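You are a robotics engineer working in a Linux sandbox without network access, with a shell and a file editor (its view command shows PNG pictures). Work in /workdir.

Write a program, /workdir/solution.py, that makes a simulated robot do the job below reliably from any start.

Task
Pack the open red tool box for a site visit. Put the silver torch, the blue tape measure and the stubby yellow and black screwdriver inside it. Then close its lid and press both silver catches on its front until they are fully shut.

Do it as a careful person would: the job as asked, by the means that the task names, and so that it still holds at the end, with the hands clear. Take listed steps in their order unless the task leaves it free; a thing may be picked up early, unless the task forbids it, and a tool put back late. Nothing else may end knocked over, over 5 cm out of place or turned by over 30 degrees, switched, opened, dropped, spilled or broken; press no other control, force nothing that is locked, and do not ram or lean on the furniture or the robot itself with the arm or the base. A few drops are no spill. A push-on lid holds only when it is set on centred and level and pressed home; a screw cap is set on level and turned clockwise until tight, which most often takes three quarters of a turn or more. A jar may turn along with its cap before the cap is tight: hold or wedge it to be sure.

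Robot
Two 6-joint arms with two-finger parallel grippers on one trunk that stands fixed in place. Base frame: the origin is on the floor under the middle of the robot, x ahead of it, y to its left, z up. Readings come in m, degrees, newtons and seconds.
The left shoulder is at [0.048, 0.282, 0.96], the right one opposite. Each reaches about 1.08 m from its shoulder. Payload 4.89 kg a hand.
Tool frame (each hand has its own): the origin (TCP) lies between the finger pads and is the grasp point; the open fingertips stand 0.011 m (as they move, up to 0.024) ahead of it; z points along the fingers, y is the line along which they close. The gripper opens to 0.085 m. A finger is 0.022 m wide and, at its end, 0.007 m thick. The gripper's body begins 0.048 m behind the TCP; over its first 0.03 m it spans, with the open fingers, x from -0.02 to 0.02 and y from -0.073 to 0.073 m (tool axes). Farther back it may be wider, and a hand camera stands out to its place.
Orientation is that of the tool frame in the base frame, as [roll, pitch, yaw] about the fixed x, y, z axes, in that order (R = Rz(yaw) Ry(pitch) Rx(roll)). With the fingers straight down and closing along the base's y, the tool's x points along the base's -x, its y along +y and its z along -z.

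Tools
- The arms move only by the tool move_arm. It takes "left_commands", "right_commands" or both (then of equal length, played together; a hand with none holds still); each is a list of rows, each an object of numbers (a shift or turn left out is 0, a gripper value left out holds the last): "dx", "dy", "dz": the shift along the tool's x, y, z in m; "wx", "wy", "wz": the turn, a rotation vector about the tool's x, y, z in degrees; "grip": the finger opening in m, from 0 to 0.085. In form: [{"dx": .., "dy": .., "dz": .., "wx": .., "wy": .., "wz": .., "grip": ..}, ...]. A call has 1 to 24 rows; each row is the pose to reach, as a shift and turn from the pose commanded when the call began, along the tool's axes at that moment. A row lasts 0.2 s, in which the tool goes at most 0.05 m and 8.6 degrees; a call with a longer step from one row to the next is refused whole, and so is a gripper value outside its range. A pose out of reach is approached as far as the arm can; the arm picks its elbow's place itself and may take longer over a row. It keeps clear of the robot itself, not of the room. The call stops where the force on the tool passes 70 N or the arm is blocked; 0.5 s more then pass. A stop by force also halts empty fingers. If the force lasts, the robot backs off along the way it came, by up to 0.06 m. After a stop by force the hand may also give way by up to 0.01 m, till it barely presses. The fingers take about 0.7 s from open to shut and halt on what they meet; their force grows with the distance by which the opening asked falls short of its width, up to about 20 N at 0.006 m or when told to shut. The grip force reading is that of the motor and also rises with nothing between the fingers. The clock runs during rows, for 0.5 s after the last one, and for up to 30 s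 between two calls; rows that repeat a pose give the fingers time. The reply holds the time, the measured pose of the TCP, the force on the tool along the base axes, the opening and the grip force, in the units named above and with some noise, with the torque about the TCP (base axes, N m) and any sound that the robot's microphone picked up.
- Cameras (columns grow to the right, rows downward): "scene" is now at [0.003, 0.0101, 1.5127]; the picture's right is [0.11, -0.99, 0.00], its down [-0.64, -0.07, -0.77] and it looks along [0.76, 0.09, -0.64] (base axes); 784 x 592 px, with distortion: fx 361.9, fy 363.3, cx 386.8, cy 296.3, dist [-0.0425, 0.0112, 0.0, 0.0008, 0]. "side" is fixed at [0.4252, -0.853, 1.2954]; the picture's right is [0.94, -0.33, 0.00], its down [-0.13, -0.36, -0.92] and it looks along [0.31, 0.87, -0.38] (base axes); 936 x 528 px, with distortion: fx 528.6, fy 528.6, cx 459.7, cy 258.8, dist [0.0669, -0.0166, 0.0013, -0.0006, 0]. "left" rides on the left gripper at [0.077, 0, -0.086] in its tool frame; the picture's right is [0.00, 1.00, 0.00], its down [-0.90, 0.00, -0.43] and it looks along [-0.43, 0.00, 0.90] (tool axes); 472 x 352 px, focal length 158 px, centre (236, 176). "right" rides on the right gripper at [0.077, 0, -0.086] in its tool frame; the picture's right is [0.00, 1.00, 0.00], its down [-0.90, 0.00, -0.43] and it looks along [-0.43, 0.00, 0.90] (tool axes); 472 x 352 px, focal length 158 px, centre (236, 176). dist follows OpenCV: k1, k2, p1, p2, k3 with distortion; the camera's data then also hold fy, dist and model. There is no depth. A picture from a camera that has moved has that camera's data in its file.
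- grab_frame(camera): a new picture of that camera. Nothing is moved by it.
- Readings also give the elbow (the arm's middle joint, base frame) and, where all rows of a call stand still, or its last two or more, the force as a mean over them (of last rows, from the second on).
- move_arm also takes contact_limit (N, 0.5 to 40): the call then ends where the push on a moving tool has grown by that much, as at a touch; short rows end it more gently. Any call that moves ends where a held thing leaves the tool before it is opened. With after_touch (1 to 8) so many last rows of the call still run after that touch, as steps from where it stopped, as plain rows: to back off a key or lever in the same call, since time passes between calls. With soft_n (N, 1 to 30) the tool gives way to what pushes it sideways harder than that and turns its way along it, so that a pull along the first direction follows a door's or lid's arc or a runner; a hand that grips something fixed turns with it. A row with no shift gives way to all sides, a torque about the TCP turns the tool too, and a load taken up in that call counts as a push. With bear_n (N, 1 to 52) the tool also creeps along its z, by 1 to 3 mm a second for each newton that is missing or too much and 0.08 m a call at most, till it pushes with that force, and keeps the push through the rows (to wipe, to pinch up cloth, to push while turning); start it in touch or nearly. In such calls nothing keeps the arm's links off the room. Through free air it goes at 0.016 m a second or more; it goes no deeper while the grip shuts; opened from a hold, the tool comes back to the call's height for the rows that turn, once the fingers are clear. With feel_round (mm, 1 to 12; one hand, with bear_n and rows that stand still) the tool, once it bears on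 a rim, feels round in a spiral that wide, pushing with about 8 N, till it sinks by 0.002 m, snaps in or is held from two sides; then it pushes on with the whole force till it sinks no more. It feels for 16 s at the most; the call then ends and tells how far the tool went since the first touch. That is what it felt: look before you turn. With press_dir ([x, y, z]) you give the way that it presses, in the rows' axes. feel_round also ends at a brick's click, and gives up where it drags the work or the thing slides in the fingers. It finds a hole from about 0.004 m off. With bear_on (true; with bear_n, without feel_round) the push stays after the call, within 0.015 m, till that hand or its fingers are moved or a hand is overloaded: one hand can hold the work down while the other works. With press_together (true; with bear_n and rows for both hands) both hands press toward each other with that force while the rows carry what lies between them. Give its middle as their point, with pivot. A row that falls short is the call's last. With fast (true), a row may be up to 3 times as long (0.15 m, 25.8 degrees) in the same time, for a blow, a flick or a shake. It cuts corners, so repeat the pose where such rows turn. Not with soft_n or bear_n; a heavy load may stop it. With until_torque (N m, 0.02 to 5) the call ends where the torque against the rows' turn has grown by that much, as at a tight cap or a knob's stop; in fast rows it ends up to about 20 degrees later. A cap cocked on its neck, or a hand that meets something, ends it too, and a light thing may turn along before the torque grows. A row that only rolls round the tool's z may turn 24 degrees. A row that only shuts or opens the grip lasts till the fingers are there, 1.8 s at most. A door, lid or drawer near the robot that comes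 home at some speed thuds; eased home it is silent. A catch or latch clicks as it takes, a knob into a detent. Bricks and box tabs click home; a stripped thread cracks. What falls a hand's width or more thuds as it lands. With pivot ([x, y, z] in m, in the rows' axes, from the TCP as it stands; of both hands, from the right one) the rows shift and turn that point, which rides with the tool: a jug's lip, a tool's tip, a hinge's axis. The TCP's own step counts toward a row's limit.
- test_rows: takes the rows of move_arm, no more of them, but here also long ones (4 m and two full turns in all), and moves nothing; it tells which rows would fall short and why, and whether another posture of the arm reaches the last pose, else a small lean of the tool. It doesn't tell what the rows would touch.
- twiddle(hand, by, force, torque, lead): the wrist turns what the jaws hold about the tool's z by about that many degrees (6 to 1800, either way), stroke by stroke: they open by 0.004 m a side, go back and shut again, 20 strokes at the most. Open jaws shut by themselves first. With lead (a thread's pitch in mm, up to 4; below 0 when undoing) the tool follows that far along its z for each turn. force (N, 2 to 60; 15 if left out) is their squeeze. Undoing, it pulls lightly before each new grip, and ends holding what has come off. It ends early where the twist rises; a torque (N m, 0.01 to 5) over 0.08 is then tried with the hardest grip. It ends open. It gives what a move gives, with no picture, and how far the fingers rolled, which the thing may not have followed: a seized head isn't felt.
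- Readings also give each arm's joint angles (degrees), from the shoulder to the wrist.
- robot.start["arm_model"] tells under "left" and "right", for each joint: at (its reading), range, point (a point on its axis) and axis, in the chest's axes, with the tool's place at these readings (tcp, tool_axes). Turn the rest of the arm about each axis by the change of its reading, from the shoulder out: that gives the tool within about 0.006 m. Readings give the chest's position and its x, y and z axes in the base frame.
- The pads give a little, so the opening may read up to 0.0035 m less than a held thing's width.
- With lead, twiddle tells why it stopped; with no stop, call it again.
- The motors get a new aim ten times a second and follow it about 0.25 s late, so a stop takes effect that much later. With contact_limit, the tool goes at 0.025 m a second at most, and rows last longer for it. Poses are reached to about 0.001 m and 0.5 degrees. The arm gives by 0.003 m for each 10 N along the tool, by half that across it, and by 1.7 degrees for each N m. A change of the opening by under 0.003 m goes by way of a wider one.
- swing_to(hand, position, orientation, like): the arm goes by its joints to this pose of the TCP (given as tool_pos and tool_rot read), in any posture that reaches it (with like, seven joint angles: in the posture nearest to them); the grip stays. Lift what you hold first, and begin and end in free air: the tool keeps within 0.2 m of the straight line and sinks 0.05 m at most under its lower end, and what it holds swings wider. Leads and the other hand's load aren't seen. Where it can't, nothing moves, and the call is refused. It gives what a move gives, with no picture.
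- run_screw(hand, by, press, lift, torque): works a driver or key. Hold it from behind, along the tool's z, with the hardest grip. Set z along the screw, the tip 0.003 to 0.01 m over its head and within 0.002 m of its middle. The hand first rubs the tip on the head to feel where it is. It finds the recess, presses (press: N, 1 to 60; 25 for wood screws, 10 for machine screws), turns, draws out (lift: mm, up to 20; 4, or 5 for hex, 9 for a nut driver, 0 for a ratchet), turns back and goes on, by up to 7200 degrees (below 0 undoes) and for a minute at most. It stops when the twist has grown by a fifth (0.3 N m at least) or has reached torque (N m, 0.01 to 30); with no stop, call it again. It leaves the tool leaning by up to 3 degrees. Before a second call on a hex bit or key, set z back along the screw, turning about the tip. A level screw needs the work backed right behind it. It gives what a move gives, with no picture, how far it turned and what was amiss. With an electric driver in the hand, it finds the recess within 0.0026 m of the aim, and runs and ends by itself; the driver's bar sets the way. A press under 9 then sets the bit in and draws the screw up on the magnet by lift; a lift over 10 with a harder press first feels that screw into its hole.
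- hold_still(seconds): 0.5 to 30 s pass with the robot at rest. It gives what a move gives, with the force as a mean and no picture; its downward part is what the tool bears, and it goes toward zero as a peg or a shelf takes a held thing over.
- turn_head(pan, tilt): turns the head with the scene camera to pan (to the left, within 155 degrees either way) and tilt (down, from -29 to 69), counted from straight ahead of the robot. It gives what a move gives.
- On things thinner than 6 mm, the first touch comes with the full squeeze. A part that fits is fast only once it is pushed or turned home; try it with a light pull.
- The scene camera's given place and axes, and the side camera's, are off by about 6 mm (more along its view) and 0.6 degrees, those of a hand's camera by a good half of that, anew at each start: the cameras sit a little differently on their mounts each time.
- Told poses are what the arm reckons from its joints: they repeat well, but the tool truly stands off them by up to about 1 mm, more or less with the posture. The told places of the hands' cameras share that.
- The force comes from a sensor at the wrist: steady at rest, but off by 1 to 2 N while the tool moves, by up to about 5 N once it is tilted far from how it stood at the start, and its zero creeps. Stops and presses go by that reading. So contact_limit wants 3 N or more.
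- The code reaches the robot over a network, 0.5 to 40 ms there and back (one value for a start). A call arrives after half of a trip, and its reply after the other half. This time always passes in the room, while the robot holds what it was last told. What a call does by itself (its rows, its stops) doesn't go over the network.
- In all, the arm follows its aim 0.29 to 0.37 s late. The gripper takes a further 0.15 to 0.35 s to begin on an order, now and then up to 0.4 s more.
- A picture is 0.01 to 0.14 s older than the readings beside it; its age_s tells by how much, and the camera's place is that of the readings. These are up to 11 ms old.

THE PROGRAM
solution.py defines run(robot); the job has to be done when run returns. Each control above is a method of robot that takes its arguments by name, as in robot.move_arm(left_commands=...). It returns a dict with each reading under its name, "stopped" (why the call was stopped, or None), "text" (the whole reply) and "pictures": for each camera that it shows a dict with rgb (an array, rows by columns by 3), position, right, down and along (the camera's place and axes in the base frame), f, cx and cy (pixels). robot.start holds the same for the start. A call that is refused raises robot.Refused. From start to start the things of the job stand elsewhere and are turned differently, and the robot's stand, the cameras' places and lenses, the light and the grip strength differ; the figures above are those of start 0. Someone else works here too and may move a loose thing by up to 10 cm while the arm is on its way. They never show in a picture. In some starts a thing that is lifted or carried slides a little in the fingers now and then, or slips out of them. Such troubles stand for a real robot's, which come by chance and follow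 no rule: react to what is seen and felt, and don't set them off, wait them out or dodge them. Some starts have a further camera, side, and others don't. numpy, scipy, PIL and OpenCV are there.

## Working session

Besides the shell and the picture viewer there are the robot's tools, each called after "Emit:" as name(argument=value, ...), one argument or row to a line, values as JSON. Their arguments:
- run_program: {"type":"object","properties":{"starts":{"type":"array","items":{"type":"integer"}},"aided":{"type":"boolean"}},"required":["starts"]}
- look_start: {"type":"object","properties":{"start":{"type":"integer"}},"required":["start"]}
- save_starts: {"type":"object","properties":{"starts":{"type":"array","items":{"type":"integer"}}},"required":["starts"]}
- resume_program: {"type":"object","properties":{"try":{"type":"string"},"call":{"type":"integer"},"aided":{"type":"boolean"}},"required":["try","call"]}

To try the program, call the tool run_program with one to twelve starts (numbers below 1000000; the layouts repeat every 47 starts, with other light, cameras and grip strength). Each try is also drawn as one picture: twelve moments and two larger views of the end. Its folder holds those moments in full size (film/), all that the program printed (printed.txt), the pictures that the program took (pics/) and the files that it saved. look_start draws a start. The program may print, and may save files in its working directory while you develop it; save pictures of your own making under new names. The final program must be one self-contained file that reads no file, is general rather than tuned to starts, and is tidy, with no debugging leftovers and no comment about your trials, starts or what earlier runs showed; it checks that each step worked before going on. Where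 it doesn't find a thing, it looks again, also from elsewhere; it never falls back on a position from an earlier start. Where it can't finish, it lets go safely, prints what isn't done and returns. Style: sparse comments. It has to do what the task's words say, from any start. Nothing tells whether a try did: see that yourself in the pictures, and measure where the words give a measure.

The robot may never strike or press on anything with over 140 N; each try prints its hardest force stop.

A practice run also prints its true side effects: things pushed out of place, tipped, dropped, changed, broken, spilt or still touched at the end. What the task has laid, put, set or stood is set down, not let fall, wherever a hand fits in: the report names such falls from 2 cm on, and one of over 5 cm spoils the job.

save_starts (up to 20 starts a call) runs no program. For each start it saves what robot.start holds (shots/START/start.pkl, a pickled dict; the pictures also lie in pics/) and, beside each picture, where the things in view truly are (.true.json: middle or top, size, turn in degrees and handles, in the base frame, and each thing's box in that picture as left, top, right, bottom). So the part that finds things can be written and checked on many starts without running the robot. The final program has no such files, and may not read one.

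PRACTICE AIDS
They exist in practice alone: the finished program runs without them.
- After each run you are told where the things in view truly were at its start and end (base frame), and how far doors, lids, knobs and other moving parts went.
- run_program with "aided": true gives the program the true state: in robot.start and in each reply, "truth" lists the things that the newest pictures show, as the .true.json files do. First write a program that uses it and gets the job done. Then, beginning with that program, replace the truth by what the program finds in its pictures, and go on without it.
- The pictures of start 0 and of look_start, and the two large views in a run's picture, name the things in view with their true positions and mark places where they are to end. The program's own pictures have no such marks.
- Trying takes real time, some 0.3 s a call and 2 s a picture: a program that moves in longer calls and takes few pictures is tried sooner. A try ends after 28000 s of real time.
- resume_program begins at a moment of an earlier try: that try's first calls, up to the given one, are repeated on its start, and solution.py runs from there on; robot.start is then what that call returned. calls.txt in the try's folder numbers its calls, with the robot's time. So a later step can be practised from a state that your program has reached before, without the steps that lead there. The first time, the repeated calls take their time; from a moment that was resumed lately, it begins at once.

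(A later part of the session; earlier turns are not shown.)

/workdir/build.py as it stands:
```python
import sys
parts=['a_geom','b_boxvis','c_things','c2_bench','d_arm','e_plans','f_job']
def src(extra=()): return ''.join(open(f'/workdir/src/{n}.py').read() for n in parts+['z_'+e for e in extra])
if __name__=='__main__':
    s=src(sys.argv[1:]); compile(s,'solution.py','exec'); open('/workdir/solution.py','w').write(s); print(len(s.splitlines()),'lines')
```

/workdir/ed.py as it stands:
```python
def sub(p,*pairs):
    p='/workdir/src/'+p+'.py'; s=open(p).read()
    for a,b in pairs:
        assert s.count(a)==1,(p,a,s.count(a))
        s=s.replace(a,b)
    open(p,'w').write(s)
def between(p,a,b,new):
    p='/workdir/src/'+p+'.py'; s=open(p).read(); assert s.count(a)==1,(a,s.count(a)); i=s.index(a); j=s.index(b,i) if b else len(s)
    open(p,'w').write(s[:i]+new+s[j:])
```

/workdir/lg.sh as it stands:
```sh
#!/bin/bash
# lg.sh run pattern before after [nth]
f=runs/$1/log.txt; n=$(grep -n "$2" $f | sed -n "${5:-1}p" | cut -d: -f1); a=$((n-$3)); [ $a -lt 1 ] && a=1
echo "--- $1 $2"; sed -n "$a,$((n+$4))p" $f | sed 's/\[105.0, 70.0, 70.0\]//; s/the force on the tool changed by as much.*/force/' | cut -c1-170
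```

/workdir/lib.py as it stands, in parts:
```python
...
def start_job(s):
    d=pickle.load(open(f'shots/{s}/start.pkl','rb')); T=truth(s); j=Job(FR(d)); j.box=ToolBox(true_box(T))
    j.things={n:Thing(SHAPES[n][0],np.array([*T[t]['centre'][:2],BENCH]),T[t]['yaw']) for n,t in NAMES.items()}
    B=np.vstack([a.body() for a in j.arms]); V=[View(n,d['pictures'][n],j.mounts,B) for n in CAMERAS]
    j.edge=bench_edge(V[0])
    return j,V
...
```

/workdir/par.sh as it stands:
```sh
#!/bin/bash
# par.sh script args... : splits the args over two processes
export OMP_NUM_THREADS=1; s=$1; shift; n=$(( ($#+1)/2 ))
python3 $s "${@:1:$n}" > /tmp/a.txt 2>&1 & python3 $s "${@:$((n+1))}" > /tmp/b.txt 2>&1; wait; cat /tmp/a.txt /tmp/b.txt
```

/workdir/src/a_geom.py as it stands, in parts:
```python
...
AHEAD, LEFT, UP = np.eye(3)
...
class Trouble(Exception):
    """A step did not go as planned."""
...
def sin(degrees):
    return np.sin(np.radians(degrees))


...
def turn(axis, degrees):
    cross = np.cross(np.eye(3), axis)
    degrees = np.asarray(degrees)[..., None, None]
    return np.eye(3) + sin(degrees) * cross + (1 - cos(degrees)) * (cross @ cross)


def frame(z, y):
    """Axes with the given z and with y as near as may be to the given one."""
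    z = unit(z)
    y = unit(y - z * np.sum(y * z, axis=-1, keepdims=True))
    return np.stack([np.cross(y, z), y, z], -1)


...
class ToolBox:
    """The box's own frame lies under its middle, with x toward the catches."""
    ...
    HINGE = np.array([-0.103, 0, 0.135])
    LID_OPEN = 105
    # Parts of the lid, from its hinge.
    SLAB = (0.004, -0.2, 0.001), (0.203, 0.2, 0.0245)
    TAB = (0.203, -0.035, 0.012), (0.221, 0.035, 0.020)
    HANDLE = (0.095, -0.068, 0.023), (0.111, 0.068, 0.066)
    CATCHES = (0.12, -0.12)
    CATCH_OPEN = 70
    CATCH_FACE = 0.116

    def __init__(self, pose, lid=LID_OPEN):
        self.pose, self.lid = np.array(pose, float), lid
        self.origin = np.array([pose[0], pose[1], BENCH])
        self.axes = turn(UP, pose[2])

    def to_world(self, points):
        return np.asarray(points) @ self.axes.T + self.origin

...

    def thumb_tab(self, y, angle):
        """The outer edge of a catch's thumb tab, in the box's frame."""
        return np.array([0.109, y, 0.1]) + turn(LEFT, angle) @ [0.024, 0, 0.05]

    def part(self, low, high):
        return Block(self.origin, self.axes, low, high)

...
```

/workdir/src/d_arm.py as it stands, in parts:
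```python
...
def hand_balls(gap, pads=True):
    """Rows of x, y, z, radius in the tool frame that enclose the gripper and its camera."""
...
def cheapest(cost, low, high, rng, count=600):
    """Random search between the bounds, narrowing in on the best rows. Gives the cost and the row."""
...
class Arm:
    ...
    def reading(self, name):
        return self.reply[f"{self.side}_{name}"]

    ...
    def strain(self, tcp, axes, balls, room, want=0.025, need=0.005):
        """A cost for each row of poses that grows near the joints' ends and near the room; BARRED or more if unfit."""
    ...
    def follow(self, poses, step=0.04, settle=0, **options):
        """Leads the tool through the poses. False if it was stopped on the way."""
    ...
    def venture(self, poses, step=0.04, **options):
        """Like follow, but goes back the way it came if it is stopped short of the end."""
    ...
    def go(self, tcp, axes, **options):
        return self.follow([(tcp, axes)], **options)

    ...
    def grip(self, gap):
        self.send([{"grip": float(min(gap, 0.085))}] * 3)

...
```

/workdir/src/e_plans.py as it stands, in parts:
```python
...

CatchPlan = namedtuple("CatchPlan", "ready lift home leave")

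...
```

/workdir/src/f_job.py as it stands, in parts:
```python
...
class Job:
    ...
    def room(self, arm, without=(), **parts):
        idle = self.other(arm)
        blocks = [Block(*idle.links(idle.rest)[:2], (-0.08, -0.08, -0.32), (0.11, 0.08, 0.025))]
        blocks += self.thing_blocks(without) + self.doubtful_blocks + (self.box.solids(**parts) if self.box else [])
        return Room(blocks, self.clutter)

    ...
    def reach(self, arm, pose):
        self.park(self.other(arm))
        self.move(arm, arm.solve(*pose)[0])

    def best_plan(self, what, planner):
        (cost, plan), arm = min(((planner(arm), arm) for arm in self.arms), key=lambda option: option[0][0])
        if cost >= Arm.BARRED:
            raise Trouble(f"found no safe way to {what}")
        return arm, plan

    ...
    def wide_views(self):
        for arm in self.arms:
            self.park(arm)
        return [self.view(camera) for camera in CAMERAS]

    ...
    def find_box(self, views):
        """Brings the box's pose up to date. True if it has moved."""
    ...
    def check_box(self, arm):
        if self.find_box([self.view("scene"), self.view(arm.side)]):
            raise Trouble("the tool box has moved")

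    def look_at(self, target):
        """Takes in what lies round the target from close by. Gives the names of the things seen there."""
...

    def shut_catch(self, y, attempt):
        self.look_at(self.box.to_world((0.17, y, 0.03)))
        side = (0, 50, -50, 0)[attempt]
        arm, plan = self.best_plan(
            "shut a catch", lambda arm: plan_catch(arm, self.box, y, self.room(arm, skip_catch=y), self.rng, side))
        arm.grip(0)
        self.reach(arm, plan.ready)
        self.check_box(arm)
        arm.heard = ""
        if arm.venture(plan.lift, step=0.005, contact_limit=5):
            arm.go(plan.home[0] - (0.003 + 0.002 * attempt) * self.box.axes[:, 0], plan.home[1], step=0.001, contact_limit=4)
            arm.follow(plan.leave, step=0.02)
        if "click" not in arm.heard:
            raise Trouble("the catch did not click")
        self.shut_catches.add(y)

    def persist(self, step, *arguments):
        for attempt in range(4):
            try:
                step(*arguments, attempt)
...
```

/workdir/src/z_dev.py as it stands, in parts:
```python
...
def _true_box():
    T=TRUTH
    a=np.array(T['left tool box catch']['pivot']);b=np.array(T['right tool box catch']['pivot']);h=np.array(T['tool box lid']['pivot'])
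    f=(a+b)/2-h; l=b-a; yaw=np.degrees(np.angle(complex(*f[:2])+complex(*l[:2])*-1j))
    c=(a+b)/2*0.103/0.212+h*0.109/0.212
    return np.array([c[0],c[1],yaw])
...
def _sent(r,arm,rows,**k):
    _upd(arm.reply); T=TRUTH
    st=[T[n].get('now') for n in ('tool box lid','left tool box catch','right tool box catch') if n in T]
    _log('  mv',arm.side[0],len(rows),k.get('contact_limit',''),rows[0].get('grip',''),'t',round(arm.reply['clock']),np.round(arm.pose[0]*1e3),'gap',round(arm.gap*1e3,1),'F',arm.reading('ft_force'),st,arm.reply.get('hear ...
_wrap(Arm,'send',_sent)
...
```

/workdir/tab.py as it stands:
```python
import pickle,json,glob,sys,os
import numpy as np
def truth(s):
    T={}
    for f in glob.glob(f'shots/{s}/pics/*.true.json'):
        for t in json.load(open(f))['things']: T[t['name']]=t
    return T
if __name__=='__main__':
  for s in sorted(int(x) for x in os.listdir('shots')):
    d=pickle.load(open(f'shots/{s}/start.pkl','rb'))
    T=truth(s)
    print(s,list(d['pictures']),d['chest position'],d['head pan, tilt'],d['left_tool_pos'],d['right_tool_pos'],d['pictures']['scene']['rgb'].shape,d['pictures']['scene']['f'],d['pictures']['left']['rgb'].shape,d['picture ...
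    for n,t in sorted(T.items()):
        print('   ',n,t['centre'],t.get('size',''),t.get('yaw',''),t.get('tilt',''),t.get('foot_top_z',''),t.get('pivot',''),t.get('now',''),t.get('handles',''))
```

View /workdir/v/a.jpg

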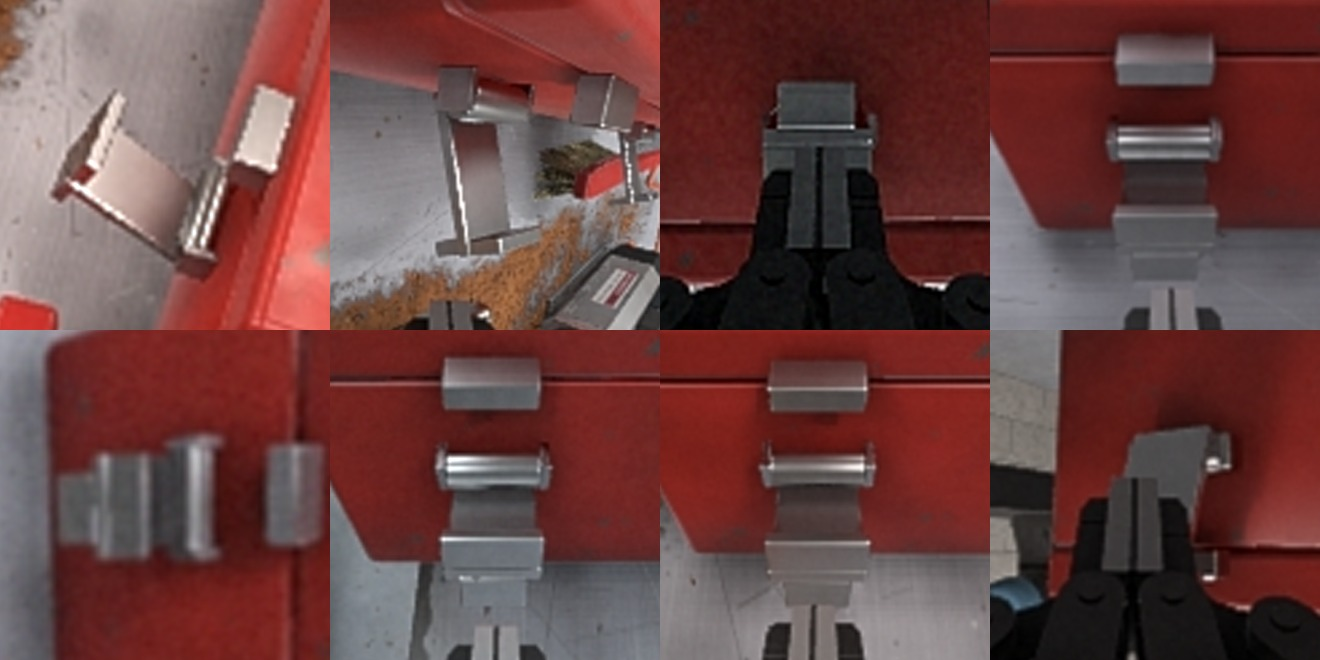

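```bash
cd /workdir; export OMP_NUM_THREADS=1; mkdir -p old; cp -r src old/src_a; python3 - <<'E'
from ed import *
between('a_geom','    def thumb_tab','    def part','''    def on_catch(self, y, angle, point):
        """Where a point of a catch, given from its pivot when shut, lies in the box's frame."""
        return np.array([0.109, y, 0.1]) + turn(LEFT, angle) @ point

''')
sub('a_geom',("    CATCH_FACE = 0.116\n","    LEVER_END = (0.003, 0, 0.046)\n    THUMB_TAB = (0.024, 0, 0.05)\n"))
between('e_plans','CatchPlan = ',None,'''CatchPlan = namedtuple("CatchPlan", "ready pinch lift back press leave")
CATCH_GAP = 0.056


def plan_catch(arm, box, catch, room, rng, best_tilt):
    """The fingers pinch the hanging lever and raise it, then shut and press its thumb tab home."""
    lever = box.on_catch(catch, np.linspace(box.CATCH_OPEN, 30, 5), box.LEVER_END)
    tab = box.on_catch(catch, np.array([30, 15, 0]), box.THUMB_TAB)
    tab = np.vstack([tab[0] + 0.014 * AHEAD, tab, tab[-1] - 0.009 * AHEAD, tab[-1] + 0.02 * AHEAD])

    def path(rows, flip):
        tilt, roll = rows.T
        outward, _, upward = np.moveaxis(turn(LEFT, tilt) @ turn(AHEAD, roll), -1, 0)[:, :, None]
        axes = frame(-upward, flip * LEFT)
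        pinch = lever + (0.011 - 0.016 * np.abs(sin(roll)))[:, None, None] * upward
        press = tab + 0.011 * outward + 0.013 * upward
        points = np.concatenate([pinch[:, :1] + 0.07 * upward, pinch, press, press[:, -1:] + 0.06 * upward], 1)
        return box.to_world(points), box.axes @ axes

    def cost(rows, flip):
        return (arm.strain(*path(rows, flip), hand_balls(CATCH_GAP), room, 0.012, 0)
                + (((rows - (best_tilt, 0)) / (25, 10)) ** 2).sum(1))

    value, row, flip = min(((*cheapest(lambda rows: cost(rows, flip), (-20, -22), (55, 22), rng, 90), flip)
                            for flip in (1, -1)), key=lambda found: found[0])
    tcp, axes = path(row[None], flip)
    poses = [(p, axes[0, 0]) for p in tcp[0]]
    return value, CatchPlan(poses[0], poses[1], poses[2:6], poses[6], poses[7:11], poses[11:])


''')
between('f_job','    def shut_catch','        if "click" not in','''    def shut_catch(self, y, attempt):
        self.look_at(self.box.to_world((0.17, y, 0.03)))
        tilt = (20, 40, 0, 20)[attempt]
        arm, plan = self.best_plan(
            "shut a catch", lambda arm: plan_catch(arm, self.box, y, self.room(arm, skip_catch=y), self.rng, tilt))
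        arm.grip(CATCH_GAP)
        self.reach(arm, plan.ready)
        self.check_box(arm)
        arm.heard = ""
        if not arm.venture([plan.pinch], step=0.005, contact_limit=5):
            raise Trouble("the fingers met something above the catch")
        arm.grip(0.026)
        arm.follow(plan.lift, step=0.004, contact_limit=8)
        arm.grip(CATCH_GAP)
        arm.go(*plan.back, step=0.02)
        arm.grip(0)
        arm.follow(plan.press, step=0.0018, contact_limit=4 + attempt)
        arm.follow(plan.leave, step=0.02)
''')
E
cat > tcatch.py <<'E'
from lib import *
for s in map(int,sys.argv[1:]):
    j,V=start_job(s); j.box=ToolBox(j.box.pose,0); j.things={}; o=f'{s}:'
    for y in ToolBox.CATCHES:
        (c,p),a=min(((plan_catch(a,j.box,y,j.room(a,skip_catch=y),j.rng,20),a) for a in j.arms),key=lambda x:x[0][0])
        z=-p.ready[1][:,2]@j.box.axes; o+=f' {a.side[0]}{c:.1f}({np.degrees(np.arctan2(z[0],z[2])):.0f},{np.degrees(np.arcsin(z[1])):.0f})'
    print(o,end=' | ')
E
./par.sh tcatch.py $(seq 0 33); python3 build.py dev
```

```text
0: l0.0(20,-0) r0.0(20,-0) | 1: l0.0(20,-0) l0.0(20,0) | 2: l0.0(20,-0) l0.0(20,-0) | 3: l0.0(20,-0) l0.0(20,-0) | 4: l0.0(20,-0) l0.0(20,-0) | 5: l0.0(20,-0) r0.0(20,0) | 6: l0.0(20,-0) r0.0(20,0) | 7: l0.9(-3,-0) r2.2(-15,-4) | 8: l0.0(20,0) l0.0(20,0) | 9: l0.0(20,-0) l0.0(20,-0) | 10: l0.3(6,1) r1.1(-5,-1) | 11: r0.0(20,-0) r0.0(20,-0) | 12: l0.0(20,-0) l0.7(24,8) | 13: r0.0(20,-0) l0.0(20,-0) | 14: r0.0(20,-0) r0.0(20,-0) | 15: l0.2(8,-0) l0.5(3,1) | 16: l0.0(20,-0) l0.0(20,-0) | 17: r0.5(24,-7) r0.0(20,-0) | 18: l0.5(3,2) r1.1(-6,-2) | 19: l0.0(20,-0) r0.0(20,-0) | 20: l0.0(20,-0) l0.0(20,-0) | 21: l0.0(20,-0) r0.0(20,-0) | 22: r0.0(20,-0) r0.0(20,-0) | 23: l0.0(20,-0) l0.0(20,-0) | 24: l0.9(-4,1) r2.9(-18,-5) | 25: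 l0.2(8,1) r0.6(2,-1) | 26: l0.9(-3,3) r2.0(-15,-3) | 27: l0.0(20,-0) l0.0(20,-0) | 28: l0.0(15,0) l0.5(3,1) | 29: r4.0(34,-17) r0.0(20,-0) | 30: l0.0(20,-0) l0.0(20,0) | 31: l0.0(20,-0) l0.0(20,-0) | 32: r0.0(20,0) l0.0(20,0) | 33: r0.0(20,-0) l0.0(20,-0) | 1434 lines
```

Emit:
run_program(
  starts=[7,24,29,10],
  aided=true,
)

```text
start 7: the program ran to its end; ended at 520 s after 273 calls; force stops 0; side effects: none; picture: runs/009_start7/film.png
truly, at the start (base frame, m): torch middle [0.713, -0.242, 0.732], turned -23.0 degrees; tool box middle [0.765, 0.125, 0.777], turned 86.0 degrees; tape measure middle [0.815, -0.452, 0.743], turned -18.0 degrees; stubby screwdriver middle [0.651, 0.605, 0.726], turned 17.0 degrees; tool box lid middle [0.615, 0.137, 0.942], turned to 105.0 degrees (shut 0.0, open 105.0); left tool box catch middle [0.891, -0.005, 0.812], turned to 70.0 degrees (shut 0.0, open 70.0); right tool box catch middle [0.91, 0.235, 0.812], turned to 70.0 degrees (shut 0.0, open 70.0)
truly, at the end (base frame, m): torch middle [0.739, 0.13, 0.736], turned -55.0 degrees; tool box middle [0.756, 0.137, 0.777], turned 88.0 degrees; tape measure middle [0.716, 0.008, 0.747], turned 41.0 degrees; stubby screwdriver middle [0.758, 0.267, 0.73], turned 42.0 degrees; tool box lid middle [0.75, 0.137, 0.859], turned to -0.0 degrees (shut 0.0, open 105.0); left tool box catch middle [0.885, 0.013, 0.826], turned to 46.6 degrees (shut 0.0, open 70.0); right tool box catch middle [0.893, 0.253, 0.825], turned to 48.3 degrees (shut 0.0, open 70.0)
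truly, parts that move: tool box lid turns from 0 (shut) to 105 (open) degrees: 105 at the start, -0 to 105 on the way, -0 at the end; left tool box catch turns from 0 (shut) to 70 (open) degrees: 70 at the start, 46.2 to 70 on the way, 46.6 at the end; right tool box catch turns from 0 (shut) to 70 (open) degrees: 70 at the start, 47.8 to 70 on the way, 48.3 at the end; vice handle turns from 0 (shut) to -360 (open) degrees: -0.7 at the start, -0.7 to -0.7 on the way, -0.7 at the end; sliding vice jaw slides from -78 (shut) to 32 (open) mm: 0 at the start, 0 to 0 on the way, 0 at the end; emergency stop button slides from 0 (shut) to 8 (open) mm: 0 at the start, 0 to 0 on the way, 0 at the end; speed dial turns from 0 (shut) to 260 (open) degrees: 0 at the start, 0 to 0 on the way, 0 at the end; run switch turns from 0 (shut) to 70 (open) degrees: 0 at the start, 0 to 0 on the way, 0 at the end
the load slipped out
the catch did not click
the catch did not click
the catch did not click
the catch did not click
the catch did not click
the catch did not click
the catch did not click
the catch did not click
Not done: shut catch 1, shut catch 2

start 24: the program ran to its end; ended at 480 s after 254 calls; force stops 0; side effects: none; picture: runs/009_start24/film.png
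truly, at the start (base frame, m): torch middle [0.774, -0.189, 0.732], turned -175.0 degrees; tool box middle [0.774, 0.103, 0.777], turned 90.0 degrees; tape measure middle [0.672, -0.289, 0.743], turned -171.0 degrees; stubby screwdriver middle [0.651, 0.447, 0.726], turned 13.0 degrees; tool box lid middle [0.623, 0.102, 0.942], turned to 105.0 degrees (shut 0.0, open 105.0); left tool box catch middle [0.91, -0.017, 0.812], turned to 70.0 degrees (shut 0.0, open 70.0); right tool box catch middle [0.91, 0.223, 0.812], turned to 70.0 degrees (shut 0.0, open 70.0)
truly, at the end (base frame, m): torch middle [0.744, 0.088, 0.736], turned -84.0 degrees; tool box middle [0.769, 0.099, 0.777], turned 89.0 degrees; tape measure middle [0.756, -0.047, 0.747], turned 57.0 degrees; stubby screwdriver middle [0.781, 0.231, 0.73], turned 44.0 degrees; tool box lid middle [0.763, 0.099, 0.859], turned to -0.0 degrees (shut 0.0, open 105.0); left tool box catch middle [0.896, -0.024, 0.83], turned to 37.5 degrees (shut 0.0, open 70.0); right tool box catch middle [0.904, 0.216, 0.825], turned to 47.7 degrees (shut 0.0, open 70.0)
truly, parts that move: tool box lid turns from 0 (shut) to 105 (open) degrees: 105 at the start, -0 to 105 on the way, -0 at the end; left tool box catch turns from 0 (shut) to 70 (open) degrees: 70 at the start, 37.5 to 70 on the way, 37.5 at the end; right tool box catch turns from 0 (shut) to 70 (open) degrees: 70 at the start, 46.9 to 70 on the way, 47.7 at the end; vice handle turns from 0 (shut) to -360 (open) degrees: -0.7 at the start, -0.7 to -0.7 on the way, -0.7 at the end; sliding vice jaw slides from -78 (shut) to 32 (open) mm: 0 at the start, 0 to 0 on the way, 0 at the end; emergency stop button slides from 0 (shut) to 8 (open) mm: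 0 at the start, 0 to 0 on the way, 0 at the end; speed dial turns from 0 (shut) to 260 (open) degrees: 0 at the start, 0 to 0 on the way, 0 at the end; run switch turns from 0 (shut) to 70 (open) degrees: 0 at the start, 0 to 0 on the way, 0 at the end
the catch did not click
the catch did not click
the catch did not click
the catch did not click
the catch did not click
the catch did not click
the catch did not click
the catch did not click
Not done: shut catch 1, shut catch 2

start 29: the program ran to its end; ended at 543 s after 273 calls; force stops 0; side effects: none; picture: runs/009_start29/film.png
truly, at the start (base frame, m): torch middle [0.753, -0.224, 0.732], turned -155.0 degrees; tool box middle [0.821, 0.106, 0.777], turned 11.0 degrees; tape measure middle [0.871, -0.435, 0.743], turned 3.0 degrees; stubby screwdriver middle [0.727, 0.443, 0.726], turned 141.0 degrees; tool box lid middle [0.791, 0.254, 0.942], turned to 105.0 degrees (shut 0.0, open 105.0); left tool box catch middle [0.731, -0.051, 0.812], turned to 70.0 degrees (shut 0.0, open 70.0); right tool box catch middle [0.966, -0.003, 0.812], turned to 70.0 degrees (shut 0.0, open 70.0)
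truly, at the end (base frame, m): torch middle [0.819, 0.091, 0.736], turned -151.0 degrees; tool box middle [0.818, 0.087, 0.777], turned 20.0 degrees; tape measure middle [0.679, 0.08, 0.747], turned 168.0 degrees; stubby screwdriver middle [0.706, 0.027, 0.723], turned 73.0 degrees; tool box lid middle [0.816, 0.093, 0.859], turned to -0.0 degrees (shut 0.0, open 105.0); left tool box catch middle [0.744, -0.059, 0.843], turned to 0.0 degrees (shut 0.0, open 70.0); right tool box catch middle [0.973, 0.013, 0.837], turned to 22.6 degrees (shut 0.0, open 70.0)
truly, parts that move: tool box lid turns from 0 (shut) to 105 (open) degrees: 105 at the start, -0 to 105 on the way, -0 at the end; left tool box catch turns from 0 (shut) to 70 (open) degrees: 70 at the start, -0 to 70 on the way, 0 at the end; right tool box catch turns from 0 (shut) to 70 (open) degrees: 70 at the start, 22.4 to 70 on the way, 22.6 at the end; vice handle turns from 0 (shut) to -360 (open) degrees: -0.7 at the start, -0.8 to -0.7 on the way, -0.8 at the end; sliding vice jaw slides from -78 (shut) to 32 (open) mm: 0 at the start, 0 to 0 on the way, 0 at the end; spindle collet turns from 0 (shut) to 360 (open) degrees: 0 at the start, 0 to 0 on the way, 0 at the end; emergency stop button slides from 0 (shut) to 8 (open) mm: 0 at the start, 0 to 0 on the way, 0 at the end; speed dial turns from 0 (shut) to 260 (open) degrees: 0 at the start, 0 to 0 on the way, 0 at the end
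the tool box has moved
the grip missed the screwdriver
the catch did not click
the catch did not click
found no safe way to shut a catch
found no safe way to shut a catch
the catch did not click
Not done: shut catch 1

start 10: the program ran to its end; ended at 359 s after 182 calls; force stops 0; side effects: none; picture: runs/009_start10/film.png
truly, at the start (base frame, m): torch middle [0.796, -0.434, 0.732], turned 83.0 degrees; tool box middle [0.723, 0.023, 0.777], turned 97.0 degrees; tape measure middle [0.671, -0.508, 0.743], turned 26.0 degrees; stubby screwdriver middle [0.756, 0.601, 0.726], turned -172.0 degrees; tool box lid middle [0.573, 0.004, 0.942], turned to 105.0 degrees (shut 0.0, open 105.0); left tool box catch middle [0.873, -0.079, 0.812], turned to 70.0 degrees (shut 0.0, open 70.0); right tool box catch middle [0.843, 0.159, 0.812], turned to 70.0 degrees (shut 0.0, open 70.0)
truly, at the end (base frame, m): torch middle [0.687, 0.012, 0.736], turned -65.0 degrees; tool box middle [0.722, 0.022, 0.777], turned 97.0 degrees; tape measure middle [0.737, -0.115, 0.747], turned 66.0 degrees; stubby screwdriver middle [0.695, 0.14, 0.73], turned 142.0 degrees; tool box lid middle [0.716, 0.022, 0.859], turned to -0.0 degrees (shut 0.0, open 105.0); left tool box catch middle [0.848, -0.083, 0.843], turned to 0.0 degrees (shut 0.0, open 70.0); right tool box catch middle [0.817, 0.155, 0.843], turned to 0.0 degrees (shut 0.0, open 70.0)
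truly, parts that move: tool box lid turns from 0 (shut) to 105 (open) degrees: 105 at the start, -0 to 105 on the way, -0 at the end; left tool box catch turns from 0 (shut) to 70 (open) degrees: 70 at the start, 0 to 70 on the way, 0 at the end; right tool box catch turns from 0 (shut) to 70 (open) degrees: 70 at the start, -0 to 70 on the way, 0 at the end; vice handle turns from 0 (shut) to -360 (open) degrees: -0.7 at the start, -0.7 to -0.7 on the way, -0.7 at the end; sliding vice jaw slides from -78 (shut) to 32 (open) mm: 0 at the start, 0 to 0 on the way, 0 at the end; emergency stop button slides from 0 (shut) to 8 (open) mm: 0 at the start, 0 to 0 on the way, 0 at the end; speed dial turns from 0 (shut) to 260 (open) degrees: 0 at the start, 0 to 0 on the way, 0 at the end; run switch turns from 0 (shut) to 70 (open) degrees: 0 at the start, 0 to 0 on the way, 0 at the end
the catch did not click
the catch did not click
Done.
```

```bash
cd /workdir; f(){ ./lg.sh $1 "shut_catch $2" 0 $3 | grep -v "plan_vantage\|route\|look\|seen\|0.085" | awk '/0.056/{p=1} /TROUB|==/{p=0;print} p' | sed 's/stopped in row/stop/; s/(.* hand)//; s/\[-0.0, /[/'| cut -c4-130; }; f 009_start24 "0.12 0" 54; f 009_start29 "0.12 0" 28;  f 009_start29 "-0.12 0" 28
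```

```text
 == shut_catch 0.12 0
   mv l 3  0.056 t 199 [949. 371. 941.] gap 55.9 F [0.2, 1.2, -0.6] [70.0, 70.0]  
   mv l 13   t 203 [915. 224. 903.] gap 55.9 F [0.1, 0.5, -0.5] [70.0, 70.0]  
 box ['s', 'l'] [767.6 102.2   0.1] 0 err [ 0.6 -0.8  0.1] moved False pic 42
   mv l 14 5  t 206 [919. 222. 834.] gap 55.9 F [0.0, 0.0, -0.1] [70.0, 70.0]  
   mv l 3  0.026 t 209 [919. 224. 834.] gap 33.8 F [0.9, 2.7, -0.4] [70.0, 70.0]  
   mv l 12 8  t 210 [918. 224. 836.] gap 33.8 F [-1.6, 3.7, 0.9] [70.0, 67.7]  stop 4 : force
   mv l 3  0.056 t 212 [918. 224. 836.] gap 56.2 F [0.3, 0.2, -0.4] [70.0, 67.7]  
   mv l 2   t 214 [946. 220. 854.] gap 56.2 F [-0.1, 0.3, -0.7] [70.0, 67.7]  
   mv l 3  0.0 t 216 [946. 220. 854.] gap 0.0 F [0.1, 0.3, -0.7] [70.0, 67.7]  
   mv l 24 4  t 218 [934. 223. 856.] gap 0.0 F [3.6, 0.0, 1.2] [70.0, 66.7]  stop 10 : force
   mv l 4   t 220 [924. 224. 932.] gap 0.0 F [0.4, 0.0, -0.5] [70.0, 60.9]  
 TROUBLE the catch did not click
 == shut_catch 0.12 1
   mv l 3  0.056 t 234 [948. 375. 936.] gap 56.2 F [0.1, 1.4, -0.6] [70.0, 60.9]  
   mv l 13   t 237 [914. 221. 904.] gap 56.2 F [-0.3, 0.1, -0.4] [70.0, 60.9]  
 box ['s', 'l'] [767.  101.8   0.1] 0 err [ 0.2 -0.7 -0.1] moved False pic 48
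   mv l 15 5  t 241 [918. 222. 834.] gap 56.2 F [0.0, -0.2, -0.7] [70.0, 60.9]  
   mv l 3  0.026 t 244 [918. 223. 834.] gap 33.8 F [0.0, 3.3, -0.4] [70.0, 61.2]  
   mv l 12 8  t 245 [917. 223. 835.] gap 33.4 F [-2.4, 4.5, 1.0] [70.0, 59.1]  stop 4 : force
   mv l 3  0.056 t 247 [917. 223. 835.] gap 56.2 F [0.1, 0.2, -0.6] [70.0, 59.2]  
   mv l 2   t 248 [946. 220. 855.] gap 56.2 F [-0.4, 0.0, -0.7] [70.0, 59.2]  
   mv l 3  0.0 t 250 [946. 220. 855.] gap 0.0 F [-0.1, 0.1, -0.6] [70.0, 59.2]  
   mv l 24 5  t 253 [934. 222. 856.] gap 0.0 F [0.1, -0.1, 0.1] [70.0, 57.7]  stop 10 : force
   mv l 4   t 255 [925. 221. 933.] gap 0.0 F [0.1, 0.3, -0.4] [70.0, 57.7]  
 TROUBLE the catch did not click
 == shut_catch 0.12 2
 == shut_catch 0.12 0
   mv r 3  0.056 t 387 [ 908. -158.  942.] gap 56.4 F [-0.4, -1.5, 0.6] [70.0, 70.0]  
   mv r 24   t 393 [952. -60. 886.] gap 56.4 F [-0.7, -1.6, 1.1] [70.0, 70.0]  
   mv r 2   t 394 [953. -56. 883.] gap 56.4 F [-1.0, -1.7, 1.1] [70.0, 70.0]  
 box ['s', 'r'] [819.3 116.  281.6] 0 err [-0.3  2.8  0.1] moved False pic 75
   mv r 15 5  t 398 [966. -15. 828.] gap 56.4 F [-0.2, -1.8, 1.0] [70.0, 70.0]  
   mv r 3  0.026 t 400 [966. -16. 828.] gap 40.9 F [1.8, -1.8, 2.0] [70.0, 70.0]  
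   mv r 12 8  t 401 [965. -15. 830.] gap 40.3 F [3.7, 0.1, 2.8] [70.0, 68.4]  stop 4 : force
   mv r 3  0.056 t 404 [965. -16. 830.] gap 56.7 F [-0.7, -1.5, 0.7] [70.0, 68.7]  
   mv r 2   t 405 [970. -42. 844.] gap 56.7 F [0.0, -1.5, 1.1] [70.0, 68.7]  
   mv r 3  0.0 t 407 [970. -43. 844.] gap 0.0 F [-0.5, -1.4, 0.8] [70.0, 67.8]  
   mv r 24 4  t 408 [970. -41. 845.] gap 0.0 F [-0.2, -2.8, 1.1] [70.0, 67.0]  stop 4 : force
   mv r 6   t 410 [956. -63. 910.] gap 0.0 F [-0.4, -1.3, 0.8] [70.0, 47.0]  
 TROUBLE the catch did not click
 == shut_catch 0.12 1
 == shut_catch -0.12 0
   mv r 3  0.056 t 482 [ 764. -227.  956.] gap 56.4 F [0.2, -0.9, 0.7] [70.0, 22.4]  
   mv r 6   t 484 [ 768. -116.  899.] gap 56.4 F [-0.5, -0.7, 0.3] [70.0, 22.4]  
 box ['s', 'r'] [816.3  94.6 290.6] 0 err [ 0.1  2.1 -0.1] moved False pic 95
   mv r 15 5  t 488 [759. -93. 833.] gap 56.4 F [-0.6, -0.6, 0.9] [70.0, 22.4]  
   mv r 3  0.026 t 490 [758. -94. 833.] gap 34.1 F [-2.6, -1.5, 0.9] [70.0, 22.5]  
   mv r 12 8  t 492 [757. -90. 846.] gap 34.1 F [-5.4, -1.5, 2.5] [49.6, 22.5]  stop 7 : force
   mv r 3  0.056 t 495 [757. -90. 846.] gap 56.4 F [-0.5, -0.7, 0.2] [49.9, 22.5]  
   mv r 2   t 496 [ 770. -119.  848.] gap 56.4 F [-0.2, -0.3, 0.1] [49.9, 22.5]  
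   mv r 3  0.0 t 498 [ 770. -119.  848.] gap 0.0 F [-0.3, -0.5, -0.2] [50.5, 22.5]  
   mv r 24 4  t 499 [ 769. -118.  849.] gap 0.0 F [1.0, -1.7, 1.9] [50.7, 22.5]  stop 4 : force
   mv r 6   t 501 [ 770. -123.  925.] gap 0.0 F [-0.8, -0.4, 0.6] [33.5, 22.5]  
 TROUBLE the catch did not click
 == shut_catch -0.12 1
```

```bash
cd /workdir; python3 - <<'E'
from ed import *
sub('f_job',("""        arm.grip(0.026)
        arm.follow(plan.lift, step=0.004, contact_limit=8)
""","""        arm.grip(0.031)
        arm.grip(arm.gap - 0.0005)
        arm.follow(plan.lift, step=0.003)
"""))
sub('z_dev',("round(arm.gap*1e3,1),'F'","round(arm.gap*1e3,1),arm.reading('grasp_force'),'F'"))
E
cat > src/z_catch.py <<'E'

def _do(job):
    job.wide_views(); job.box=ToolBox(_true_box(),0); job.find_box(job.wide_views())
    for y in ToolBox.CATCHES:
        try: job.shut_catch(y,0)
        except Trouble as t: print(t)
Job.do=_do
E
python3 build.py dev catch; for r in 24 29 7; do n=$(grep -n "shut_catch 0.12 0" runs/009_start$r/log.txt | cut -d: -f1); sed -n "$((n-1))p" runs/009_start$r/log.txt; done; grep -n "" runs/009_start24/calls.txt | sed -n '88,100p' | cut -c1-100
```

```text
1442 lines
180   mv l 16   t 186 [ 532.  448. 1175.] gap 60.0 F [0.2, 0.4, -0.6] [-0.0, 70.0, 70.0]  
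357   mv l 24   t 372 [ 532.  448. 1177.] gap 57.3 F [0.5, -0.5, -0.2] [-0.0, 70.0, 70.0]  
203   mv l 22   t 211 [ 532.  449. 1176.] gap 59.3 F [0.2, 0.4, 0.6] [-0.0, 70.0, 70.0]  
88:88 181.7 s move_arm
89:89 185.6 s move_arm
90:90 185.6 s grab_frame
91:91 185.7 s grab_frame
92:92 185.7 s grab_frame
93:93 189.5 s move_arm
94:94 191.2 s move_arm
95:95 191.2 s grab_frame
96:96 192.5 s move_arm
97:97 192.5 s grab_frame
98:98 193.8 s move_arm
99:99 193.8 s grab_frame
100:100 193.9 s grab_frame
```

```bash
cd /workdir; grep " 37[12]\.[0-9] s move" runs/009_start29/calls.txt; grep " 21[01]\.[0-9] s move" runs/009_start7/calls.txt; ./lg.sh 009_start29 "TROUBLE the tool box" 3 0;  ./lg.sh 009_start29 "TROUBLE the grip" 7 0; grep "find screw" runs/009_start29/log.txt | tail -8 | cut -c1-180
```

```text
172 372.0 s move_arm
105 211.1 s move_arm
--- 009_start29 TROUBLE the tool box
86   mv r 5   t 79 [ 855. -448.  835.] gap 31.9 F [0.4, -0.3, -2.3]   
89   mv r 23   t 84 [708.  84. 926.] gap 31.9 F [0.1, -0.2, -2.6]   
92 box ['s', 'r'] [818.1 115.1 281.5] 105 err [-2.1  2.2  0. ] moved True pic 18
92 TROUBLE the tool box has moved
--- 009_start29 TROUBLE the grip
180 route 2 [  13.    35.6   93.3   -2.6   -1.3 -128. ]
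183   mv l 17   t 179 [738. 434. 823.] gap 63.2 F [0.2, -0.2, 0.2]   
184 find screwdriver ['l'] pic 34 [(0.72, 0.033, [725.0, 443.0], 141)] ([0.727, 0.443, 0.726], 141.0, 0)
186   mv l 18 6  t 184 [742. 432. 738.] gap 63.2 F [0.1, -0.4, 0.1]   
187   mv l 3  0.0 t 186 [742. 432. 738.] gap 0.0 F [0.3, -0.1, 0.0]   
188   mv l 3  0.063 t 188 [742. 432. 738.] gap 62.9 F [0.0, -0.4, 0.0]   
189   mv l 3   t 190 [738. 434. 822.] gap 62.9 F [0.4, -0.1, -0.6]   
189 TROUBLE the grip missed the screwdriver
198 find screwdriver ['l', 'l', 'l'] pic 38 [(0.69, 0.033, [713.0, 344.0], 512), (0.69, 0.033, [713.0, 344.0], 152)] ([0.715, 0.34, 0.72], 154.0, 154)
209 find screwdriver ['l', 'l', 'l'] pic 42 [(0.69, 0.033, [713.0, 343.0], 513), (0.69, 0.033, [713.0, 343.0], 513)] ([0.715, 0.34, 0.72], 154.0, 154)
232 find screwdriver ['l'] pic 46 [(0.72, 0.033, [713.0, 343.0], 153)] ([0.715, 0.34, 0.72], 154.0, 154)
256 find screwdriver ['l'] pic 49 [(0.74, 0.033, [782.0, -159.0], 183), (0.74, 0.033, [782.0, -159.0], 183)] ([0.785, -0.162, 0.72], -175.0, 154)
272 find screwdriver ['r', 'r', 'r'] pic 53 [(0.71, 0.033, [783.0, -159.0], 183), (0.71, 0.033, [783.0, -159.0], 184)] ([0.785, -0.162, 0.72], -175.0, 154)
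295 find screwdriver ['r'] pic 57 [(0.73, 0.033, [784.0, -159.0], 183)] ([0.785, -0.162, 0.72], -175.0, 154)
316 find screwdriver ['r'] pic 60 [(0.67, 0.033, [703.0, 64.0], 57), (0.66, 0.033, [702.0, 64.0], 417)] ([0.702, 0.063, 0.723], 64.0, 154)
331 find screwdriver ['l', 'l', 'l'] pic 64 [(0.61, 0.033, [702.0, 66.0], 60), (0.61, 0.033, [681.0, 26.0], 240)] ([0.702, 0.063, 0.723], 64.0, 154)
```

Emit:
resume_program(
  try="009_start24",
  call=89,
  aided=true,
)

```text
start 24: the program ran to its end; ended at 269 s after 50 calls; force stops 0; side effects: none; picture: runs/010_start24/film.png
truly, at the start (base frame, m): torch middle [0.774, -0.189, 0.732], turned -175.0 degrees; tool box middle [0.774, 0.103, 0.777], turned 90.0 degrees; tape measure middle [0.672, -0.289, 0.743], turned -171.0 degrees; stubby screwdriver middle [0.651, 0.447, 0.726], turned 13.0 degrees; tool box lid middle [0.623, 0.102, 0.942], turned to 105.0 degrees (shut 0.0, open 105.0); left tool box catch middle [0.91, -0.017, 0.812], turned to 70.0 degrees (shut 0.0, open 70.0); right tool box catch middle [0.91, 0.223, 0.812], turned to 70.0 degrees (shut 0.0, open 70.0)
truly, at the end (base frame, m): torch middle [0.749, 0.091, 0.736], turned -83.0 degrees; tool box middle [0.774, 0.103, 0.777], turned 90.0 degrees; tape measure middle [0.765, -0.043, 0.747], turned 58.0 degrees; stubby screwdriver middle [0.783, 0.235, 0.73], turned 45.0 degrees; tool box lid middle [0.768, 0.103, 0.859], turned to -0.0 degrees (shut 0.0, open 105.0); left tool box catch middle [0.907, -0.017, 0.825], turned to 48.4 degrees (shut 0.0, open 70.0); right tool box catch middle [0.897, 0.223, 0.836], turned to 23.3 degrees (shut 0.0, open 70.0)
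truly, parts that move: tool box lid turns from 0 (shut) to 105 (open) degrees: 105 at the start, -0 to 105 on the way, -0 at the end; left tool box catch turns from 0 (shut) to 70 (open) degrees: 70 at the start, 48.4 to 70 on the way, 48.4 at the end; right tool box catch turns from 0 (shut) to 70 (open) degrees: 70 at the start, 23.2 to 70 on the way, 23.3 at the end; vice handle turns from 0 (shut) to -360 (open) degrees: -0.7 at the start, -0.7 to -0.7 on the way, -0.7 at the end; sliding vice jaw slides from -78 (shut) to 32 (open) mm: 0 at the start, 0 to 0 on the way, 0 at the end; emergency stop button slides from 0 (shut) to 8 (open) mm: 0 at the start, 0 to 0 on the way, 0 at the end; speed dial turns from 0 (shut) to 260 (open) degrees: 0 at the start, 0 to 0 on the way, 0 at the end; run switch turns from 0 (shut) to 70 (open) degrees: 0 at the start, 0 to 0 on the way, 0 at the end
the catch did not click
the catch did not click
Not done: pack the torch, pack the tape measure, pack the screwdriver, shut catch 1, shut catch 2
```

```bash
cd /workdir && ls && ls src runs && wc -l src/*.py && cat src/a_geom.py
```

```text
build.py
dev.py
ed.py
g1.py
g2.py
lg.sh
lib.py
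mont.py
old
par.sh
pics
runs
shots
solution.py
src
start0
tab.py
tbare.py
tbox.py
tbox2.py
tbx.py
tcatch.py
tclose.py
tclut.py
tcrop.py
tcrop2.py
tdiag.py
tdiag2.py
tdiag3.py
tfeat.py
tfit.py
tfit2.py
tnear.py
tortho.py
tplan.py
troute.py
tshape.py
tshow.py
tstat.py
tstereo.py
tsurvey.py
v
runs:
003_start0
004_start0
005_start0
006_start0
006_start1
007_start1
007_start13
007_start15
007_start5
008_start0
008_start13
008_start15
008_start2
008_start31
008_start7
009_start10
009_start24
009_start29
009_start7
010_start24

src:
a_geom.py
b_boxvis.py
base0.py
c2_bench.py
c_things.py
d_arm.py
e1.py
e2.py
e3.py
e_plans.py
f_job.py
z_catch.py
z_dev.py
z_stub.py
  129 src/a_geom.py
  200 src/b_boxvis.py
   57 src/base0.py
   55 src/c2_bench.py
  175 src/c_things.py
  271 src/d_arm.py
   27 src/e1.py
   45 src/e2.py
   38 src/e3.py
  196 src/e_plans.py
  349 src/f_job.py
    7 src/z_catch.py
   60 src/z_dev.py
   11 src/z_stub.py
 1620 total
"""Packs the torch, tape measure and screwdriver into the tool box, shuts its lid and both catches."""
import functools
import itertools
import math
from collections import namedtuple

import cv2
import numpy as np
from scipy.sparse.csgraph import dijkstra
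from scipy.spatial import cKDTree
from scipy.spatial.transform import Rotation

AHEAD, LEFT, UP = np.eye(3)
FINGERS_DOWN = np.diag([-1.0, 1.0, -1.0])
BENCH = 0.71


class Trouble(Exception):
    """A step did not go as planned."""


# ---------------------------------------------------------------- geometry

def sin(degrees):
    return np.sin(np.radians(degrees))


def cos(degrees):
    return np.cos(np.radians(degrees))


def unit(v):
    v = np.asarray(v, float)
    return v / np.maximum(np.linalg.norm(v, axis=-1, keepdims=True), 1e-12)


def turn(axis, degrees):
    cross = np.cross(np.eye(3), axis)
    degrees = np.asarray(degrees)[..., None, None]
    return np.eye(3) + sin(degrees) * cross + (1 - cos(degrees)) * (cross @ cross)


def frame(z, y):
    """Axes with the given z and with y as near as may be to the given one."""
    z = unit(z)
    y = unit(y - z * np.sum(y * z, axis=-1, keepdims=True))
    return np.stack([np.cross(y, z), y, z], -1)


def apply(axes, v):
    return np.einsum("...ij,...j->...i", axes, v)


def grid(*ranges):
    return np.array(list(itertools.product(*ranges)), float)


class Block(namedtuple("Block", "origin axes low high")):
    """A cuboid from low to high in the frame given by origin and axes."""

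    def corners(self):
        return grid(*zip(self.low, self.high)) @ self.axes.T + self.origin

    def distance(self, points):
        local = (points - self.origin) @ self.axes
        out = np.maximum(np.maximum(self.low - local, local - self.high), 0)
        return np.sqrt(np.einsum("...i,...i", out, out))


class ToolBox:
    """The box's own frame lies under its middle, with x toward the catches."""
    HALF = np.array([0.1, 0.2])
    RIM = 0.135
    SHEET = 0.004
    HINGE = np.array([-0.103, 0, 0.135])
    LID_OPEN = 105
    # Parts of the lid, from its hinge.
    SLAB = (0.004, -0.2, 0.001), (0.203, 0.2, 0.0245)
    TAB = (0.203, -0.035, 0.012), (0.221, 0.035, 0.020)
    HANDLE = (0.095, -0.068, 0.023), (0.111, 0.068, 0.066)
    CATCHES = (0.12, -0.12)
    CATCH_OPEN = 70
    LEVER_END = (0.003, 0, 0.046)
    THUMB_TAB = (0.024, 0, 0.05)

    def __init__(self, pose, lid=LID_OPEN):
        self.pose, self.lid = np.array(pose, float), lid
        self.origin = np.array([pose[0], pose[1], BENCH])
        self.axes = turn(UP, pose[2])

    def to_world(self, points):
        return np.asarray(points) @ self.axes.T + self.origin

    def to_local(self, points):
        return (points - self.origin) @ self.axes

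    def holds(self, point):
        return bool(np.all(np.abs(self.to_local(point)[:2]) < self.HALF))

    def lid_frame(self, angle):
        return self.to_world(self.HINGE), self.axes @ turn(LEFT, -angle)

    def on_catch(self, y, angle, point):
        """Where a point of a catch, given from its pivot when shut, lies in the box's frame."""
        return np.array([0.109, y, 0.1]) + turn(LEFT, angle) @ point

    def part(self, low, high):
        return Block(self.origin, self.axes, low, high)

    def red_parts(self):
        return [self.part((*-self.HALF, 0), (*self.HALF, self.RIM)), Block(*self.lid_frame(self.lid), *self.SLAB)]

    def walls(self):
        (x, y), t, z = self.HALF, self.SHEET, self.RIM
        return [self.part((-x, -y, 0), (t - x, y, z)), self.part((x - t, -y, 0), (x, y, z)),
                self.part((-x, -y, 0), (x, t - y, z)), self.part((-x, y - t, 0), (x, y, z))]

    def catch(self, y):
        return self.part((0.1, y - 0.02, 0.09), (0.166, y + 0.02, 0.126 if self.lid else 0.155))

    def lid_solids(self):
        keepers = [((0.203, y - 0.018, 0.004), (0.216, y + 0.018, 0.012)) for y in self.CATCHES]
        return [Block(*self.lid_frame(self.lid), *p) for p in (self.SLAB, self.TAB, self.HANDLE, *keepers)]

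    def solids(self, lid=True, skip_catch=None):
        catches = [self.catch(y) for y in self.CATCHES if y != skip_catch]
        return self.walls() + catches + (self.lid_solids() if lid else [])
```

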